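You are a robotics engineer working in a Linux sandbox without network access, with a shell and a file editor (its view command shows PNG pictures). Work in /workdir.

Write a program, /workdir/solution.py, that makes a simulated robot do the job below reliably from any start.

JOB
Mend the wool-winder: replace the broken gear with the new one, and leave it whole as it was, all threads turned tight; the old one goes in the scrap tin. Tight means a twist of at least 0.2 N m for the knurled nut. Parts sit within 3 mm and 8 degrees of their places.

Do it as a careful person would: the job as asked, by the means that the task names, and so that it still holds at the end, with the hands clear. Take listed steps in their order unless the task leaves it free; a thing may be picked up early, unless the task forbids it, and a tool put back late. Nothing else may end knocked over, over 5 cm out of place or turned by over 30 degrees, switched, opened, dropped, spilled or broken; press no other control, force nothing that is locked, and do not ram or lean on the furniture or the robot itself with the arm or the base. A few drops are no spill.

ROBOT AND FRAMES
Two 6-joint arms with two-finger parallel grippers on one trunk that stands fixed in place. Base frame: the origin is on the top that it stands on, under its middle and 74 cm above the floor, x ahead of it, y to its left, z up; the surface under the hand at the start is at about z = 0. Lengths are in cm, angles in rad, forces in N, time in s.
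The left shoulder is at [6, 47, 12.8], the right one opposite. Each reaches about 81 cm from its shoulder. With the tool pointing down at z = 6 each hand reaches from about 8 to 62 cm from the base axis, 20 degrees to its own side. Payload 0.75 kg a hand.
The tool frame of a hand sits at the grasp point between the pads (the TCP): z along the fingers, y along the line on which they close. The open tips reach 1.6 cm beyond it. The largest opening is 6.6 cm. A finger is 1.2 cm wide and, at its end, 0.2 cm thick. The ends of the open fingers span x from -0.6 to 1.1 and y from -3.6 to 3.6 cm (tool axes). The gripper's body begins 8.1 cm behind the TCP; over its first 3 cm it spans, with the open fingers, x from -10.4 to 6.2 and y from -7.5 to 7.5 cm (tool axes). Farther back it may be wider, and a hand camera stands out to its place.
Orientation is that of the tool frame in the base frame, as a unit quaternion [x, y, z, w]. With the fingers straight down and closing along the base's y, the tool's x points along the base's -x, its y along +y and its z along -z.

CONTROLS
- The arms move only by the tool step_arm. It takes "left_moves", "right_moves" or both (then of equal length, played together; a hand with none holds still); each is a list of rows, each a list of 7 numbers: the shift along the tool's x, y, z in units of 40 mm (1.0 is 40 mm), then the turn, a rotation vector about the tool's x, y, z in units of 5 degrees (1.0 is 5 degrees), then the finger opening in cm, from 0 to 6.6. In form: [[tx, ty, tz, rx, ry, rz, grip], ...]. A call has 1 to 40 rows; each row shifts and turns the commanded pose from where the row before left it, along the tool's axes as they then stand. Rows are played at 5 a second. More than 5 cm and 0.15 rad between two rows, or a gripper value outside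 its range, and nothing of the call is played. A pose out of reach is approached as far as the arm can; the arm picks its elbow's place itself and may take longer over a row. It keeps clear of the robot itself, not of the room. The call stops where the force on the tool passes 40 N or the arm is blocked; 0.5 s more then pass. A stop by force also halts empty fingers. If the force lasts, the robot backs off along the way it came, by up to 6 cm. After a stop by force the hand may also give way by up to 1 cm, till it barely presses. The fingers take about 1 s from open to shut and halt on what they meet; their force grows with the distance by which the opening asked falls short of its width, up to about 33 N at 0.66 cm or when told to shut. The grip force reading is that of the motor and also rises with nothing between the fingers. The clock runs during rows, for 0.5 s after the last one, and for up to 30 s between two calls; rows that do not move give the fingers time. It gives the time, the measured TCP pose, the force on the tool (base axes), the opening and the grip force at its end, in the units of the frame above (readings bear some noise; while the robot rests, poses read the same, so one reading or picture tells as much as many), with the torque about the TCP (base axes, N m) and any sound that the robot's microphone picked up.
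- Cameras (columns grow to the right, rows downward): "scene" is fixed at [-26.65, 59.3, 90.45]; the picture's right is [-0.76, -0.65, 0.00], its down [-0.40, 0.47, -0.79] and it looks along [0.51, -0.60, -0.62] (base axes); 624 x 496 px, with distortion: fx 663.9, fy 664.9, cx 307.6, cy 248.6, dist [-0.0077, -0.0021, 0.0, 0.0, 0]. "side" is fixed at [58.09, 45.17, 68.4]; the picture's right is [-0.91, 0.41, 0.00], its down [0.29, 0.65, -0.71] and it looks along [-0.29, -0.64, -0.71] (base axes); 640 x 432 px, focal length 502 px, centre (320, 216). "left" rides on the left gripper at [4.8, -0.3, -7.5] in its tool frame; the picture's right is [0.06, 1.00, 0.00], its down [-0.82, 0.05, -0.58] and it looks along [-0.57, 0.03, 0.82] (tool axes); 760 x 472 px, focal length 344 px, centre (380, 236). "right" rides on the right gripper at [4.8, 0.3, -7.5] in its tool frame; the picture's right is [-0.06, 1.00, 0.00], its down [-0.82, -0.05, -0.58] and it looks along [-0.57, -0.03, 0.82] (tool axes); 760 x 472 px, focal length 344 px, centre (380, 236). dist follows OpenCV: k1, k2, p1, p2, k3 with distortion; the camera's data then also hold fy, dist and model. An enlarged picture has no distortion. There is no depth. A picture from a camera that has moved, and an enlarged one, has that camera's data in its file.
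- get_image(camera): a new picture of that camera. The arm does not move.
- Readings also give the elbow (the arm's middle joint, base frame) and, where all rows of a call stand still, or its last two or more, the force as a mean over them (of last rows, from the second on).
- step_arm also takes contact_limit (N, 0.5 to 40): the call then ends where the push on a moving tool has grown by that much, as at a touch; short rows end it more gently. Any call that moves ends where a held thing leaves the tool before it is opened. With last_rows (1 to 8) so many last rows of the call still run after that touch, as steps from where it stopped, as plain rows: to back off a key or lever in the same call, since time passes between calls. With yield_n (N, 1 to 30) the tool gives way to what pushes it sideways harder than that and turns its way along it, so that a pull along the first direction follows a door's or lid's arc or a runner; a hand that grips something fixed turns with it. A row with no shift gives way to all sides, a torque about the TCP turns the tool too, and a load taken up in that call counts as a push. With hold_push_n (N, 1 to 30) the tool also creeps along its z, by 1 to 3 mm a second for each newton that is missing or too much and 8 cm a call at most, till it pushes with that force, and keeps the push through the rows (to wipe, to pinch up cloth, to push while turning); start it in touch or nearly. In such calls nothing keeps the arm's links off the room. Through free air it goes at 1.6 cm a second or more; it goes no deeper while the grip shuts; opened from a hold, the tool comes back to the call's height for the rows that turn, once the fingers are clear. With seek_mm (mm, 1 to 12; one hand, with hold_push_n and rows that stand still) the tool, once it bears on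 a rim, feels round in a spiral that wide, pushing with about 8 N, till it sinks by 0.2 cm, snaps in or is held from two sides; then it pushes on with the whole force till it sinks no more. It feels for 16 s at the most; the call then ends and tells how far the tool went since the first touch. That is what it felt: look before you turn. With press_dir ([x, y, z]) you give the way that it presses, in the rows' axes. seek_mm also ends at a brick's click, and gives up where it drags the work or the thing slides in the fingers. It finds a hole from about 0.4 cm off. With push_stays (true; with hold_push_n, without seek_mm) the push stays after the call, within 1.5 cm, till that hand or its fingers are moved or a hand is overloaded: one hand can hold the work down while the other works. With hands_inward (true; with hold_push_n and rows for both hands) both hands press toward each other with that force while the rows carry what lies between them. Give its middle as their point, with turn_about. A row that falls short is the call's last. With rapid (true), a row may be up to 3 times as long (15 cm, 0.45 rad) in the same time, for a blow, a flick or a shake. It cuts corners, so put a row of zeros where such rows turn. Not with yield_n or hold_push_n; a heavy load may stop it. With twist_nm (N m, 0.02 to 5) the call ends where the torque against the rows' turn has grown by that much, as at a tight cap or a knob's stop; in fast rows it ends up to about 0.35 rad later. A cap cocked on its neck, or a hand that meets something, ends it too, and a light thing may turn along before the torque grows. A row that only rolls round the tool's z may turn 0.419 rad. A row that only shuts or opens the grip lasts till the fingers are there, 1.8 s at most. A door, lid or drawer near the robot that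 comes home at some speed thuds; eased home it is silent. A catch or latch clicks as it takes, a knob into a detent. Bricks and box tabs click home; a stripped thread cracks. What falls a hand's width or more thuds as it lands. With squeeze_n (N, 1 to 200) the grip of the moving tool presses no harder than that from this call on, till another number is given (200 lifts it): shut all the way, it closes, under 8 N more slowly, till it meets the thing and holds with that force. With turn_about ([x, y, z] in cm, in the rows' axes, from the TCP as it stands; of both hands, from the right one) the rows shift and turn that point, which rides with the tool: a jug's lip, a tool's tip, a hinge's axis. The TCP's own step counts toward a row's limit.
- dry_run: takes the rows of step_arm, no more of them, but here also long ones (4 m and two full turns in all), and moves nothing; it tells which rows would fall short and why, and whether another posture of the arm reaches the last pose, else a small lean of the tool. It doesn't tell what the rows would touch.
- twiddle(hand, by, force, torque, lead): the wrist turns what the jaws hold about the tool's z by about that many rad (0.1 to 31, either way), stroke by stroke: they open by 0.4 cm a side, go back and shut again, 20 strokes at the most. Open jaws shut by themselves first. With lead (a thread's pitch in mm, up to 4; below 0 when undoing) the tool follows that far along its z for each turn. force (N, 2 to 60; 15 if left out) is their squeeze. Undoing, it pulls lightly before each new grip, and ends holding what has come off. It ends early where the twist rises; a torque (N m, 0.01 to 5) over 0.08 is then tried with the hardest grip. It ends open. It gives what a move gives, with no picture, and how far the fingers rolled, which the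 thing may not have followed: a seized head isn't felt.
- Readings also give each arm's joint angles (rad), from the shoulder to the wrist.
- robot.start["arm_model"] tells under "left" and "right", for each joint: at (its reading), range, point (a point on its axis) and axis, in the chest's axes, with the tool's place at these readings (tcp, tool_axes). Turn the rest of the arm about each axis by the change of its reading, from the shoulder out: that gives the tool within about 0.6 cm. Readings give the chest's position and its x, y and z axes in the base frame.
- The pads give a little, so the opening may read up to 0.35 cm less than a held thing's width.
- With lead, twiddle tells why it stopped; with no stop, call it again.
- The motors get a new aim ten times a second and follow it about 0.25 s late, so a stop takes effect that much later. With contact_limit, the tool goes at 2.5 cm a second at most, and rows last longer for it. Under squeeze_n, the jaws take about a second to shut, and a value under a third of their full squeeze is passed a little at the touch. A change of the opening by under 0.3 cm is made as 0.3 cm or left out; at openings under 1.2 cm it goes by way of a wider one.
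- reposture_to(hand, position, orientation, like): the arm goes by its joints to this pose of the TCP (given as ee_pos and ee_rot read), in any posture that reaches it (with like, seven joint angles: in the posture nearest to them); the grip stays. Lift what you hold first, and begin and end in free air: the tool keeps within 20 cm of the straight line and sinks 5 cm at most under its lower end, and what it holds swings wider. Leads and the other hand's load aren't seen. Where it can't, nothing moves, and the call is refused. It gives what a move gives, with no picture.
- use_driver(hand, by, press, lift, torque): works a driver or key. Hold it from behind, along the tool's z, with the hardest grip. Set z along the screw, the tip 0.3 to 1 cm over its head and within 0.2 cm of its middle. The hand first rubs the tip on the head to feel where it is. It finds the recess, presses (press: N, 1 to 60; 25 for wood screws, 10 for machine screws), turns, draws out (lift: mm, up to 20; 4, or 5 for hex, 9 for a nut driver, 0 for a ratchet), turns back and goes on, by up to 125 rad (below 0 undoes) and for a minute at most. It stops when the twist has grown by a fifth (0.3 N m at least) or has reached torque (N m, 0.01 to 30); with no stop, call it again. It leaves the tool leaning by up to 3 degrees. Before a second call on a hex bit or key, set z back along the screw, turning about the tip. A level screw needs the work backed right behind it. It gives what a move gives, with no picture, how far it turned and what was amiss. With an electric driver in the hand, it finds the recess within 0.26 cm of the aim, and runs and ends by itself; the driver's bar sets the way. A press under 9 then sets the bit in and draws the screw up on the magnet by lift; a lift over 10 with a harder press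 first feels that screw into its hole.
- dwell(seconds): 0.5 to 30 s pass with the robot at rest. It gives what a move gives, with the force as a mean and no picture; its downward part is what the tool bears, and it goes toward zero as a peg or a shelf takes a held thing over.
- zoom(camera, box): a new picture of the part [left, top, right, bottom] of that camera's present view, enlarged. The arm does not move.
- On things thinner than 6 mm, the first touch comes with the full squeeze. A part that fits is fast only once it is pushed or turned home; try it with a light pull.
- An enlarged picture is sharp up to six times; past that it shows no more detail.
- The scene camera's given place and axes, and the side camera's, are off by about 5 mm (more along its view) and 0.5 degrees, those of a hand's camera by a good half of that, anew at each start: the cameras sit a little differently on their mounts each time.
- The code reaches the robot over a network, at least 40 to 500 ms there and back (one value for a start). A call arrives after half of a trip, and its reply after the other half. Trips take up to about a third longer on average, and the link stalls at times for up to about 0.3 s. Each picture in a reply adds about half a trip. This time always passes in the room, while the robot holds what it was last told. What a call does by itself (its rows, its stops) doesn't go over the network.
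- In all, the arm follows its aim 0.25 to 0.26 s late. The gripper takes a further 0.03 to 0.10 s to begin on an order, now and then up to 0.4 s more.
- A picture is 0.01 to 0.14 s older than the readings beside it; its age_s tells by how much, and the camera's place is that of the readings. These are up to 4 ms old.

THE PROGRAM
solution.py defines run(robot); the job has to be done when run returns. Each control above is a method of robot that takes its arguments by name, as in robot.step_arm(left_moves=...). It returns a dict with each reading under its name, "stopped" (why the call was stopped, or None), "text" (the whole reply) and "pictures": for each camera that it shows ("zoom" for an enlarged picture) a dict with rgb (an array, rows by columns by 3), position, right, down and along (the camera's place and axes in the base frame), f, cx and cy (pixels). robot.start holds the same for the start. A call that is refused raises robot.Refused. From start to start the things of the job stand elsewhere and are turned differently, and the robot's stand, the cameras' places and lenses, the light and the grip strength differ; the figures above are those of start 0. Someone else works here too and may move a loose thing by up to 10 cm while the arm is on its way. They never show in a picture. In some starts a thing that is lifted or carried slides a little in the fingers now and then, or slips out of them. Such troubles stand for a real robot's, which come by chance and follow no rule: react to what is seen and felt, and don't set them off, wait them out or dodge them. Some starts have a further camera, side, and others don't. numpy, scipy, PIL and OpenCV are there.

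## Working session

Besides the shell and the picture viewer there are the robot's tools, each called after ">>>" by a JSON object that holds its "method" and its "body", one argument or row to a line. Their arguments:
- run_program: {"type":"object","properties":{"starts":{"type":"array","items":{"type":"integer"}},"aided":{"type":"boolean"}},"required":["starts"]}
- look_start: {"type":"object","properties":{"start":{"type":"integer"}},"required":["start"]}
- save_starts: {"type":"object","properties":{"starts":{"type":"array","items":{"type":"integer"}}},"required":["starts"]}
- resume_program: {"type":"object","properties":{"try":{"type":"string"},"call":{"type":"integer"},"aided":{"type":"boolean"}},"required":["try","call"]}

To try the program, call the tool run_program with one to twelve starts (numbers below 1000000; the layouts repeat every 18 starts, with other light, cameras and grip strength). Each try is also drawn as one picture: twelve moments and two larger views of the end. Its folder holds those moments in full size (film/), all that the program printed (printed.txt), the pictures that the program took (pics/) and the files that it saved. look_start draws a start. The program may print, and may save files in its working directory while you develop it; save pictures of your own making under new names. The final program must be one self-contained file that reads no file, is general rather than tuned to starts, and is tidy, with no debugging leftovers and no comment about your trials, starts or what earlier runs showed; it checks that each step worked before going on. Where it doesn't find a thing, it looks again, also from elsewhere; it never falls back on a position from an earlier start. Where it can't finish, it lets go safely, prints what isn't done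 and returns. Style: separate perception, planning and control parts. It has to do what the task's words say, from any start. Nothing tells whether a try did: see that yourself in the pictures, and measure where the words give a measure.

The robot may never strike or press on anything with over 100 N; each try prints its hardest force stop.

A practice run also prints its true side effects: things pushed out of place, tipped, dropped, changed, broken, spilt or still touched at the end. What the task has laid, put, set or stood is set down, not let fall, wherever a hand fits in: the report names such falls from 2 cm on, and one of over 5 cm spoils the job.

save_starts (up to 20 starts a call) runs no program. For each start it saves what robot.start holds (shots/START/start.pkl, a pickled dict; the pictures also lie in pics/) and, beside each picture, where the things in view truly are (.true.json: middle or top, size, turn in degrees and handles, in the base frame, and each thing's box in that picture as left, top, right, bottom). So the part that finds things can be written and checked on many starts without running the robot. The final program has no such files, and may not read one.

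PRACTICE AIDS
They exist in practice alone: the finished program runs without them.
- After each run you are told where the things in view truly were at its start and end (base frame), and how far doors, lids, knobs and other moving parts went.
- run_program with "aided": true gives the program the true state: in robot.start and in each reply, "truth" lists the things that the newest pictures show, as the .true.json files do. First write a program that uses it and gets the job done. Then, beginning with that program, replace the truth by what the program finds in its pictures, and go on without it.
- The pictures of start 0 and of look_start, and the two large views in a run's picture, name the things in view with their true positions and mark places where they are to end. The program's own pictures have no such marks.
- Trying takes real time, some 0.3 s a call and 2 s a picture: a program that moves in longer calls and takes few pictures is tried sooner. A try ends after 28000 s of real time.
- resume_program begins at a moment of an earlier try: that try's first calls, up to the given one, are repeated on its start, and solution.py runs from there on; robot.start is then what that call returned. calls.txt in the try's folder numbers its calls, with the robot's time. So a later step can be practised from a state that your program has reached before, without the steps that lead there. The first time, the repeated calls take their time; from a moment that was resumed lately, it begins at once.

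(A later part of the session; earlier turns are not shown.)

View /tmp/a.png

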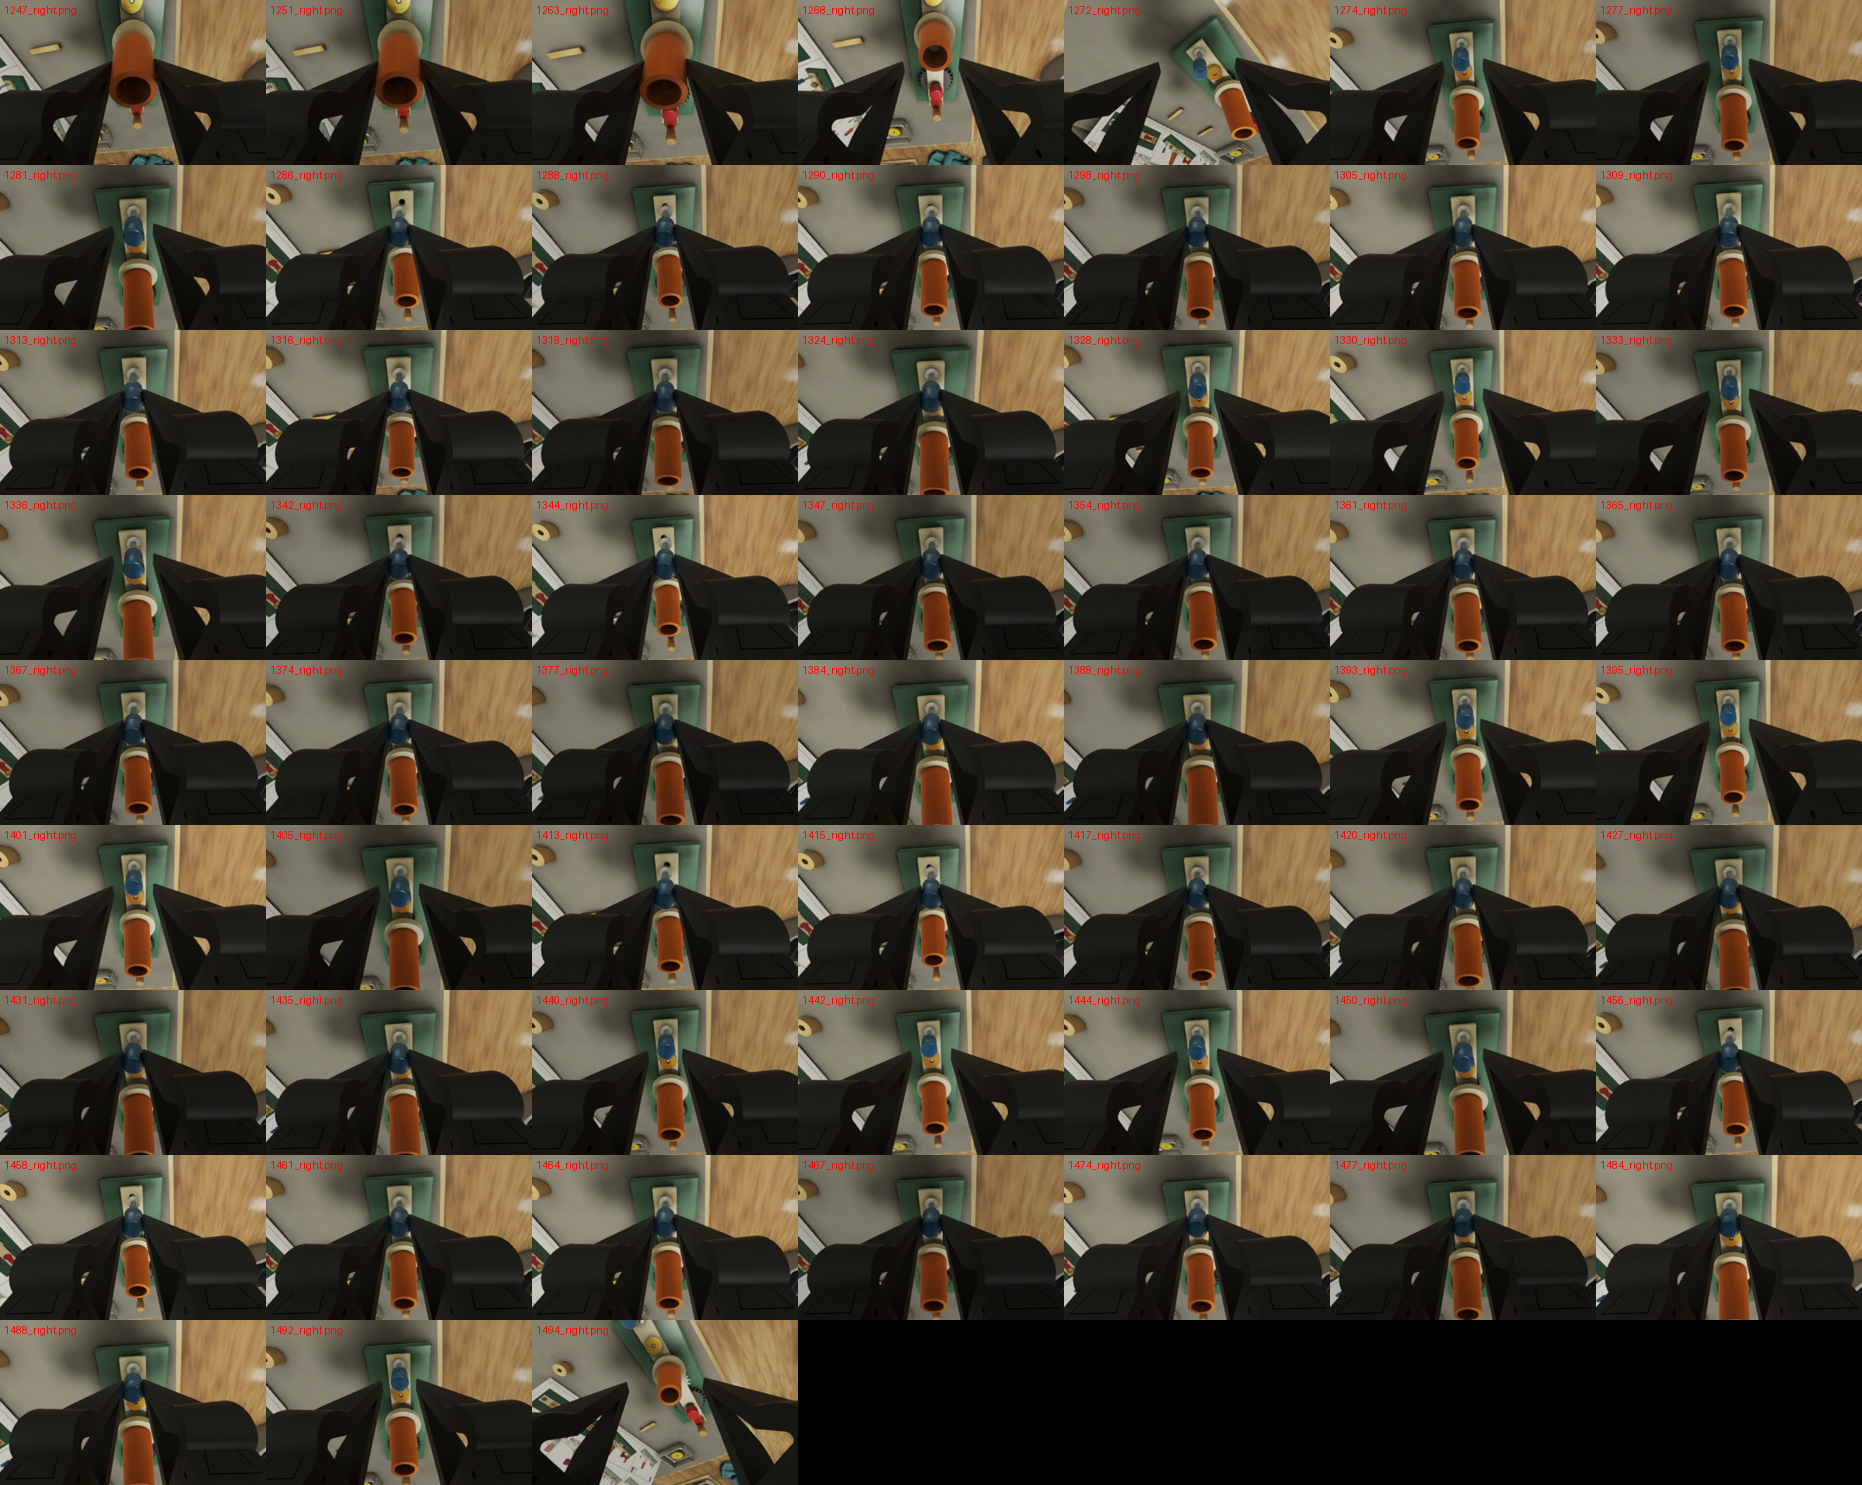

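```bash
cd /workdir; wc -l src/*.py; cat src/z_job.py
```

```text
   272 src/a_geom.py
   148 src/b_model.py
   301 src/c_view.py
    52 src/d_fingers.py
   377 src/e_bench.py
   134 src/g_chain.py
   437 src/h_plan.py
   280 src/i_arm.py
   330 src/j_skills.py
   150 src/z_job.py
  2481 total
# ======================================================================================
# The job
# ======================================================================================

STEPS = [("cone", "board"), ("guide", "holder"), ("turntable", "board"), ("crank", "board"),
         ("crank's nut", "board"), ("guide's nut", "board"), ("bridge", "board"),
         ("broken gear", "tin"), ("new gear", "seat"), ("bridge", "seat"),
         ("crank's nut", "seat"), ("guide's nut", "seat"), ("crank's nut", "tight"), ("guide's nut", "tight"),
         ("guide", "seat"), ("crank", "seat"), ("turntable", "seat"), ("cone", "seat"),
         ("guide", "checked"), ("cone", "checked")]
WORDS = {"board": "take the {} off", "holder": "take the {} out", "tin": "put the {} in the scrap tin",
         "seat": "fit the {}", "tight": "tighten the {}", "checked": "look the {} over"}


class Job:
    """Runs the steps in their order, and puts right what goes wrong on the way."""

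    def __init__(self, robot):
        self.hands = Hands(robot)
        self.bench, self.arms, self.eyes = self.hands.bench, self.hands.arms, self.hands.eyes
        self.steps = list(STEPS)

    def insist(self, action, *arguments):
        """Do something, and after trouble get clear, look for what is lost and try again."""
        lost = None
        for attempt in range(12):
            try:
                if attempt:
                    self.recover(set_down=attempt % 3 == 0)
                if lost:
                    self.hands.hunt(lost)
                    lost = None
                return action(*arguments)
            except (Trouble, np.linalg.LinAlgError) as trouble:
                print(f"Trouble: {trouble}.")
                lost = trouble.thing if isinstance(trouble, Lost) else lost
        raise Trouble("too many attempts have failed")

    def recover(self, set_down):
        """Bring the hands clear of what they touch. A part that is still held is kept, or set down to be taken anew."""
        for arm in sorted(self.hands.at_work, key=lambda arm: arm.gap):
            part = arm.load
            if part:
                part.pose = arm.pose @ arm.hold
            if part and not arm.holds():
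                part.place = arm.load = None
            if arm.load and self.bench.socket(part, -0.25):
                arm.slide(-3.0, stride=0.4)
                self.hands.release(arm, self.bench.socket(part, 0.0))
            elif arm.load and room([part], self.bench.obstacles(), 1.5) < 1.5:
                arm.relax()
                arm.slide(2.0, stride=0.7, force=8)
            elif not arm.load and room([hand_at(arm.pose, arm.gap)], self.bench.obstacles(), 1.5) < 1.5:
                if arm.grip < arm.gap - 0.5:
                    arm.relax()
                    arm.set_grip(min(OPEN, arm.gap + 1.0))
                arm.back_off()
        for arm in self.arms:
            if arm.load and set_down:
                self.put_held(arm, "board")

    def get_ready(self):
        for arm in self.arms:
            self.insist(self.hands.stand_by, arm)
        self.insist(self.hands.look_round)
        for arm in self.arms:
            self.insist(self.hands.take_bearings, arm)
        self.insist(self.hands.hunt, self.bench.parts["new gear"])
        reserve_room(self.bench, self.arms)

    def put_held(self, arm, place):
        grasp = Grasp(arm.hold.inv(), arm.grasp.width, arm.grasp.regular)
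        target = plan_for_held(self.bench, arm, self.hands.other(arm), arm.load, grasp, place)
        if not target:
            raise Trouble(f"there is no room for the {arm.load.name}")
        self.hands.put(arm, target)

    def plan(self, part, place):
        """The next move that brings a part nearer to a place."""
        self.bench.let_rest(part)
        loose, move = part.place in ("board", "astray"), None
        if not loose or part.place == "board" and len(part.tried) < 3:
            move = plan_move(self.bench, self.arms, part, place)
        if loose and not move:
            move = plan_rescue(self.bench, self.arms, part)
        if not move:
            self.bench.reserved.clear()
            raise Lost(part) if loose else Trouble(f"no arm can take the {part.name}")
        return move

    def bring(self, part, place):
        for _ in range(8):
            if part.place == place and (place != "seat" or self.bench.is_home(part)):
                return
            if part.place is None:
                self.hands.hunt(part)
            elif part.place == "hand":
                self.put_held(self.arms[self.arms[1].load is part], place)
            else:
                move = self.plan(part, place)
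                self.hands.take(part, move)
                self.hands.put(move.arm, move.target)
        raise Trouble(f"the {part.name} does not stay where it is put")

    def do_next_step(self):
        name, goal = self.steps[0]
        if goal == "tight":
            self.insist(self.hands.tighten, self.bench.parts[name])
        elif goal == "checked":
            self.insist(self.inspect, self.bench.parts[name])
        else:
            self.insist(self.bring, self.bench.parts[name], goal)
        self.steps.pop(0)

    def inspect(self, part):
        """See from above that a part is still on its seat, and fit it anew if it is not."""
        if part.place == "seat":
            view = self.hands.look_down_on(part.pose(part.middle), 8, part)
            if not self.eyes.locate_on_seat(view, part):
                self.hands.hunt(part)
        self.bring(part, "seat")

    def clear_hands(self):
        """Set down anything that is still held, and take the hands away."""
        if self.steps:
            self.recover(set_down=True)
        for arm in self.arms:
            arm.grip = OPEN
            self.hands.rest(arm)

    def finish(self):
        try:
            self.insist(self.clear_hands)
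        except Trouble:
            for arm in self.arms:
                with contextlib.suppress(Trouble):
                    self.hands.let_go(arm)


def run(robot):
    job = Job(robot)
    try:
        job.get_ready()
        while job.steps:
            job.do_next_step()
        print("The winder is mended.")
    except Trouble as trouble:
        print(f"Giving up: {trouble}. Not done: " + "; ".join(WORDS[goal].format(name) for name, goal in job.steps))
    finally:
        job.finish()
```

```bash
cd /workdir && cat src/e_bench.py
```

```text
# ======================================================================================
# Perception: keeping track of the things on the bench
# ======================================================================================

RESTING, LEANING = 0.015, 0.25       # how far a guess at a fallen part's tilt may be off
SURVEY_SHARE = (0.6, 0.6, 0.0)       # the survey's share in the first disagreement with a hand's camera
HINT, PROOF = 15, 45                 # the evidence for a lost part that is worth a closer look, and that settles it


class Trouble(Exception):
    """A step went wrong in a way that another attempt may put right."""


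class Lost(Trouble):
    """A thing has to be looked for."""

    def __init__(self, thing):
        super().__init__("a thing is not where it was")
        self.thing = thing


def level(motion, about):
    """The part of a motion that shifts a point sideways and turns about the vertical."""
    return Pose().turned(motion.yaw * UP, about).shifted((motion(about) - about) * (1, 1, 0))


class Bench:
    """Where everything is believed to be. The first poses are only the middle of the area that is surveyed."""

    def __init__(self):
        self.base = Body(base_solids(), flat(35, 0, 0))
        self.board = Ground(BOARD, flat(45, 0, 0, -np.pi / 2))
        self.rails = Body(RAILS, self.board.pose)
        self.leaflet = Body(LEAFLET, self.board.pose @ LEAFLET_AT)
        self.holder = Body(HOLDER, self.board.pose @ flat(*HOLDER_AT, BOARD_Z))
        self.tin = Body(tin_solids(), self.board.pose @ flat(*TIN_AT, BOARD_Z))
        self.parts = make_parts()
        for part in self.parts.values():
            part.pose = self.base.pose @ part.seat
        self.parts["new gear"].place = None
        self.mesh_votes = 0j
        self.reserved = {}                # for some parts, the room on the board that is kept for them

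    def winder(self):
        return [self.base] + [part for part in self.parts.values() if part.place == "seat"]

    def loose(self):
        return [part for part in self.parts.values() if part.place in ("board", "astray", "tin")]

    def things(self, *but):
        parts = [part for part in self.parts.values() if part.place not in (None, "hand")]
        return [t for t in [self.base, self.rails, self.leaflet, self.holder, self.tin] + parts if t not in but]

    def obstacles(self, *but):
        return self.things(*but) + [self.board]

    def move(self, bodies, motion):
        for body in bodies:
            body.pose = motion @ body.pose

    def height(self, part):
        """How far a part is above its seat."""
        return part.pose.p[2] - part.seat.p[2]

    def is_home(self, part):
        return part.fast if part.fit == "push" else self.height(part) < part.rest + 0.3

    def sockets(self, part):
        """The places that a part fits into, each with its foot, its radius and its depth."""
        sockets = [("seat", self.base.pose @ part.seat, 0.8, part.entry)]
        sockets += [("holder", self.holder.pose.shifted(HOLDER_SEAT * UP), 0.8, 2.0)] * (part.name == "guide")
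        return sockets + [("tin", self.tin.pose.shifted(TIN_FLOOR * UP), 3.2, 1.0)] * (part.name == "broken gear")

    def socket(self, part, rise):
        """The seat, holder or tin that a part is in, or at most rise above; otherwise None."""
        for place, foot, radius, depth in self.sockets(part):
            offset = part.pose.p - foot.p
            askew = part.pose.lean > 0.25 or part.sides == 1 and abs(wrap(part.pose.yaw - foot.yaw)) > 0.1 * np.pi
            if np.hypot(*offset[:2]) < radius and -1.0 < offset[2] < depth + rise and (place == "tin" or not askew):
                return place
        return None

    def whereabouts(self, part):
        """The place of a part that has been found."""
        on_board = np.all(np.abs(self.board.pose.inv()(part.pose.p) - BOARD_Z * UP) < (36, 26, 0.55))
        has_room = room([part.at(flat(*part.pose.p[:2], BOARD_Z, part.pose.yaw))], self.things(part), 0.0) > -0.25
        stands = on_board and has_room and part.pose.lean < 0.15 and part.rights is not None
        return self.socket(part, 0.3) or ("board" if stands else "astray")

    def could_prop(self, part):
        """Whether a lost part is near enough to another thing, or to the board's edge, to lean on it."""
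        out = np.max(np.abs(self.board.pose.inv()(part.skin())[:, :2]) - (36, 26), 1)
        return out.min() < 1.5 and out.max() > -1.5 or apart([part], self.things(), 1.0) < 0.8

    def let_rest(self, part):
        """Take the error out of a loose part's height, by letting it rest on what is under it."""
        if part.place == "board":
            part.pose = flat(*part.pose.p[:2], BOARD_Z, part.pose.yaw)
        elif part.place == "astray":
            poses = (part.pose.shifted(rise * UP) for rise in np.arange(-0.6, 0.61, 0.05))
            clear = (pose for pose in poses if room([part.at(pose)], self.obstacles(part), 1) > -0.05)
            part.pose = next(clear, part.pose)

    def mesh(self):
        """The turn, in the winder's frame, at which the idler's teeth fit between those of its neighbours."""
        return np.angle(self.mesh_votes) / IDLER_TEETH.count


class Eyes:
    """Updates the bench, and each arm's idea of where it is, from pictures."""

    def __init__(self, link, arms, bench):
        self.link, self.arms, self.bench = link, arms, bench

    def fixed_views(self):
        for camera in ("scene", "side"):
            if camera in self.link.robot.start["pictures"]:
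                yield View(self.link.call("get_image", camera=camera)["pictures"][camera])

    def survey(self, view, tilt):
        """Find the winder and the board, and get a first idea of where the new gear lies. Tells whether they are there.

        tilt is how far the camera may lean from its given pose.
        """
        bench, gear = self.bench, self.bench.parts["new gear"]

        def place(bodies, others, radius, turns, step, least):
            fit = search(view, bodies, others, radius, turns, step, (1.5, 1.5, 10 * tilt, tilt, tilt, 0.1))
            if fit.quality > least:
                bench.move(bodies, level(fit.motion, bodies[0].pose.p))
            return fit.quality > least

        board = [bench.board, bench.rails, bench.leaflet, bench.holder]
        if not (place(bench.winder(), [], 35, circle(36), 1.0, 0.45)
                and place(board, bench.winder(), 30, np.radians(np.arange(-45, 46, 3)), 1.5, 0.3)):
            return False
        bench.tin.pose, gear.pose = (bench.board.pose @ flat(*at, BOARD_Z) for at in (TIN_AT, (0, -12)))
        place([gear], bench.things(), 40, [0.0], 0.6, 0.4)
        return True

    def roll_call(self):
        """See with the fixed cameras that no tall part on the board has been moved to where a hand could hit it."""
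        unseen = [part for part in self.bench.loose() if part.place == "board" and part.middle[2] > 1.5]
        for view in self.fixed_views() if unseen else ():
            unseen = [part for part in unseen if not self.confirms(view, part)]
            if not unseen:
                return

    def confirms(self, view, part):
        """Whether a fixed camera shows a part where it was put. It is trouble if it shows the part elsewhere."""
        others = self.bench.things(part) + [hand_at(arm.pose, arm.gap) for arm in self.arms]
        others += [arm.load.at(arm.pose @ arm.hold) for arm in self.arms if arm.load]
        slack, turns = (1.0, 1.0, 0.05, 0.003, 0.003, 0.1), [0.0] if part.sides > 1 else circle(24)
        if fit_after(view, [part], others, Pose(), slack, 0.6).quality > 0.45:
            return True
        fit = search(view, [part], others, 12, turns, 0.6, slack)
        if fit.quality > 0.6 and np.linalg.norm(fit.motion(part.pose.p) - part.pose.p) > 2.5:
            self.bench.move([part], level(fit.motion, part.pose.p))
            raise Trouble(f"the {part.name} has been moved")
        return False

    def look(self, arm):
        """A picture from a hand's camera. What the hand holds is measured in it."""
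        view = arm.look()
        view.screens = [hand_at(other.pose, other.gap) for other in self.arms if other is not arm]
        if arm.load:
            self.measure_load(arm, view)
            view.screens.append(arm.load.at(view.tool @ arm.hold))
        return view

    def measure_load(self, arm, view):
        """See how a part lies in the fingers. It may have slid in them, or have pivoted between their tips."""
        part, in_tool = arm.load, copy.copy(view)
        in_tool.camera = arm.mount

        def fit_from(hold, slack, reaches):
            fit = fit_outline(in_tool, [part.at(hold)], [], slack, PINCH, reaches, behind="any")
            return fit.quality, fit.motion @ hold

        quality, hold = fit_from(arm.first_hold, (0.25, 0.25, 0.25, 0.015, 0.03, 0.04), NARROW)
        for tilt, drop in ((0, 0), (0.1, 0), (-0.1, 0), (0, 0.7), (0.25, 0), (-0.25, 0), (0.45, 0), (-0.45, 0)):
            if quality > 0.75:
                break
            guess = arm.first_hold.turned([0, tilt, 0], PINCH).shifted([0, 0, drop])
            again = fit_from(guess, (0.5, 0.3, 0.6, 0.03, 0.08, 0.1), WIDE)
            if again[0] > quality + 0.08:
                quality, hold = again
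        if quality < 0.3:
            raise Trouble(f"the {part.name} does not lie in the hand as it should")
        if np.linalg.norm(hold.p - arm.first_hold.p) > 0.4:
            arm.first_hold = hold
        part.pose = view.tool @ hold
        self.find_teeth(view, part, [])
        arm.hold = view.tool.inv() @ part.pose

    def find_teeth(self, view, part, others):
        if part.teeth:
            phase, clarity = tooth_phase(view, part.pose, part.teeth, others)
            if clarity > 0.03:
                part.pose = part.pose @ flat(0, 0, 0, phase)

    def fix(self, arm, view):
        """Correct the arm's idea of its pose by where the picture shows the winder, unless that has slid."""
        bench, winder = self.bench, self.bench.winder()
        others, pivot, doubt = bench.things(*winder) + view.screens, view.tool(PINCH), arm.doubt()
        slack = np.repeat([doubt, doubt / 30], 3)
        fit = fit_outline(view, winder, others, slack, pivot, NARROW if doubt < 0.3 else WIDE)
        for rock in (0.03, -0.03) if fit.count < 200 and fit.share < 0.9 else ():
            start = fit.motion @ Pose().turned(rock * bench.base.pose.R[:, 0], bench.base.pose(BASE_TOP * UP))
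            again = fit_outline(view, moved(winder, start), others, slack, pivot, NARROW)
            again.motion = again.motion @ start
            fit = again if again.quality > fit.quality + 0.1 else fit
        if fit.share < 0.85:
            again = fit_outline(view, winder, others, np.maximum(slack, (1, 1, 0.4, 0.015, 0.015, 0.06)), pivot, WIDEST)
            fit = again if again.quality > fit.quality + 0.03 else fit
        if fit.share < 0.7:
            again = search(view, winder, others, 12, np.radians(np.arange(-24, 25, 6)), 0.6, (1, 1, 1, 0.06, 0.06, 0.1))
            fit = again if again.quality > fit.quality + 0.05 else fit
        if fit.quality < 0.4 or fit.count < 40:
            raise Trouble("the winder is not to be seen")
        if arm.fixed_at and (fit.motion.lean > 0.07 or abs(fit.motion(pivot)[2] - pivot[2]) > 1.2):
            raise Trouble("the winder does not stand as it should")
        shift = level(fit.motion, pivot)
        slid = max(np.linalg.norm(shift(pivot) - pivot), 20 * abs(shift.yaw))
        if slid < 0.2 + 1.5 * doubt or not arm.fixed_at:
            shift, slid = Pose(), 0.0
        if not any(each.fixed_at for each in self.arms):
            shift = Pose((fit.motion(pivot) - pivot) * SURVEY_SHARE)
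            bench.move(bench.obstacles(*winder) + [bench.parts["new gear"]], shift)
        bench.move(winder, shift)
        arm.correct(view, shift @ fit.motion.inv(), sure=fit.share > 0.82 and fit.count > 200)
        if slid > 3:
            raise Trouble("the winder has moved")
        if bench.parts["bridge"].place == "seat":
            self.allow_for_play(arm, view)

    def allow_for_play(self, arm, view):
        """The bridge may sit a little off its middle, so the rest of the winder and the bridge are fitted apart."""
        bench, bridge, pivot = self.bench, self.bench.parts["bridge"], view.tool(PINCH)
        rest, slack = [body for body in bench.winder() if body is not bridge], (0.08, 0.08, 0.04, 0.002, 0.002, 0.005)
        fit = fit_outline(view, rest, bench.things(*rest) + view.screens, slack, pivot, NARROW[1:])
        if fit.quality > 0.5:
            arm.correct(view, fit.motion.inv(), sure=False)
        centred = bridge.at(bench.base.pose @ bridge.seat.shifted(bench.height(bridge) * UP))
        fit = fit_outline(view, [centred], bench.things(bridge) + view.screens, (0.08, 0.08, 0.01, 0.001, 0.001, 0.005),
                          centred.pose.p, NARROW[1:])
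        if fit.quality > 0.7:
            bridge.pose = level(fit.motion, centred.pose.p) @ centred.pose

    def locate(self, view, thing, radius=11):
        """Fit a thing that lies as expected, within radius of its pose. Gives the pose and the fit's quality."""
        astray, middle = getattr(thing, "place", None) == "astray", thing.pose(thing.middle)
        others = self.bench.things(thing) + view.screens
        slack = (0.5, 0.5, 0.3, 0.05, 0.05, 0.08) if astray else (0.6, 0.6, 0.3, 0.01, 0.01, 0.05)
        fit = fit_outline(view, [thing], others, slack, middle, NARROW)
        if fit.quality < 0.7:
            is_round = getattr(thing, "sides", 1) > 1 or thing is self.bench.holder
            turns = [0.0] if is_round or astray else circle(36)
            again = search(view, [thing], others, 1.5 if astray else radius, turns, 0.5, slack)
            fit = again if again.quality > fit.quality + 0.05 else fit
        if fit.quality < 0.8 and getattr(thing, "teeth", None):
            again = fit_after(view, [thing], others, fit.motion, (0.4, 0.4, 0.4, 0.15, 0.15, 0.01), 0.2)
            fit = again if again.quality > fit.quality + 0.1 else fit
        return fit.motion @ thing.pose, fit.quality

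    def locate_tumbled(self, view, part, spot, radius, evidence):
        """Fit a part within radius of a spot, however it lies and whatever it lies on."""
        bench, eye = self.bench, view.camera.p
        loose, obstacles, others = part.at(Pose()), bench.obstacles(part), bench.things(part) + view.screens

        def fitted(pose, rise, tilt, step=0.5):
            return fit_after(view, [loose], others, pose, (1.0, 1.0, rise, tilt, tilt, 0.15), step)

        def landed(pose, back, step):
            """The pose, slid along the line of sight from back nearer to the camera until it meets something."""
            poses = [pose.shifted(shift * unit(eye - pose(part.middle))) for shift in np.arange(back, -2.0, -step)]
            return next((pose for pose in poses if room([part.at(pose)], obstacles, step) < step / 2), poses[-1])

        def worth(fit, tilt):
            """A fit's evidence, less if the part would have to be propped up, and none if it cannot lie so."""
            found = part.at(fit.motion)
            if bench.socket(found, 0.3):
                return fit.evidence
            if (room([found], obstacles, 1.0) > 0.6 or room([found], bench.obstacles(*bench.loose()), 0.0) < -0.45
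                    or any(thing.nearest(found.pose([found.middle]), 0.3) < 0.3 for thing in bench.loose())):
                return 0.0
            raised = room([found], [bench.board], 1.0) > 0.5
            return fit.evidence * (1.0 if tilt == RESTING else 0.8 * bench.could_prop(found)) * (1 - 0.1 * raised)

        under = eye + (spot - eye) * (BOARD_Z + 1 - eye[2]) / (spot[2] - eye[2])
        headings = [flat(*under[:2], BOARD_Z, turn) for turn in circle(max(16, int(6 * part.radius)))]
        groups = [[heading @ lying(part, rot(turn)) for heading in headings] for turn in part.rests + part.tumbles]
        guesses = [(part.pose, LEANING)] + [(foot, RESTING) for _, foot, _, _ in bench.sockets(part)]
        for k, poses in enumerate(sweep(view, [loose], others, radius, groups, 0.5)):
            poses += [landed(pose, 7.0, 0.5) for pose in poses if apart([part.at(pose)], others, 0.5) < 0.5]
            guesses += itertools.product(poses, (RESTING, LEANING)[k >= len(part.rests):])
        fits = [(fitted(pose, 0.4 + 2 * tilt, tilt), tilt) for pose, tilt in guesses]
        fits = sorted(fits, key=lambda pair: -pair[0].evidence * (1 - pair[1]))[:10]
        fits += [(fitted(landed(fit.motion, 2.0, 0.2), 0.08, tilt, 0.3), tilt) for fit, tilt in fits]
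        fits = [(fitted(fit.motion, 0.08, tilt, 0.3), tilt) for fit, tilt in fits[:10]] + fits[10:]
        best, tilt = max(fits, key=lambda pair: worth(*pair))
        return best.motion, best.quality * (worth(best, tilt) > 0 and best.evidence > evidence)

    def find(self, view, thing, spot, radius, evidence):
        """Look for a thing within radius of a spot. Tells whether it is there."""
        if isinstance(thing, Part):
            pose, quality = self.locate_tumbled(view, thing, spot, radius, evidence)
        else:
            thing.pose = flat(*spot[:2], BOARD_Z, thing.pose.yaw)
            pose, quality = self.locate(view, thing, radius)
        if quality > 0.5:
            thing.pose = pose
        return quality > 0.5

    def shows(self, view, points, but):
        """Which of the points are in plain view."""
        sight = points - view.camera.p
        depth = cast(self.bench.things(but) + view.screens, view.camera.p, unit(sight))[0]
        return view.sees(view.pixels(points), 15) & (depth > np.linalg.norm(sight, axis=1) - 3.5)

    def review_around(self, arm, view, spot, but):
        """Measure anew the things near a spot."""
        bench = self.bench
        if bench.base.nearest(spot[None], 6) < 6:
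            with contextlib.suppress(Trouble):
                self.fix(arm, view)
        for thing in bench.things(but, bench.leaflet, *bench.winder()):
            if thing.nearest(spot[None], 8) < 8:
                fit = fit_after(view, [thing], bench.things(thing) + view.screens, Pose(),
                                (0.6, 0.6, 0.05, 0.003, 0.003, 0.02), 0.3)
                if fit.quality > 0.55:
                    bench.move([thing], level(fit.motion, thing.pose.p))

    def locate_on_seat(self, view, part):
        """Measure how high a part is on its seat, and how it is turned."""
        bench, others, best = self.bench, self.bench.things(part) + view.screens, Fit()
        for height in (bench.height(part), 0.0, 0.6, 1.2, 2.0):
            guess = part.at(flat(*bench.base.pose(part.seat.p + height * UP), part.pose.yaw))
            fit = fit_outline(view, [guess], others, (0.07, 0.07, 0.3, 0.005, 0.005, 0.1), guess.pose.p, NARROW)
            if fit.quality > best.quality + 0.05:
                best, pose = fit, fit.motion @ guess.pose
            if best.quality > 0.7:
                break
        if best.quality < 0.4:
            return False
        part.pose = pose
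        self.find_teeth(view, part, others)
        return True

    def read_mesh(self, view):
        bench = self.bench
        bench.mesh_votes /= 2
        for teeth in (LARGE_TEETH, SMALL_TEETH):
            others = bench.things(bench.base) + view.screens + [Body(hub_solids(teeth), bench.base.pose)]
            phase, clarity = tooth_phase(view, bench.base.pose, teeth, others)
            bench.mesh_votes -= clarity * np.exp(-1j * teeth.count * phase)

    def watch(self, arm, thing):
        """Look at a thing that the hand is close to. It is trouble if it is far from where it was expected."""
        view, before = self.look(arm), thing.pose
        if thing in self.bench.winder():
            self.fix(arm, view)
            if arm.load and arm.load.teeth:
                self.read_mesh(view)
            if thing is not self.bench.base and not self.locate_on_seat(view, thing):
                raise Trouble(f"the {thing.name} is not to be seen on its seat")
            return
        pose, quality = self.locate(view, thing)
        if quality < 0.45:
            raise Lost(thing)
        thing.pose = pose
        if isinstance(thing, Part):
            self.find_teeth(view, thing, self.bench.things(thing) + view.screens)
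        if np.linalg.norm(pose.p - before.p) > 3 or angle_between(pose.R, before.R) > 0.2:
            raise Trouble("a thing has been moved")
```

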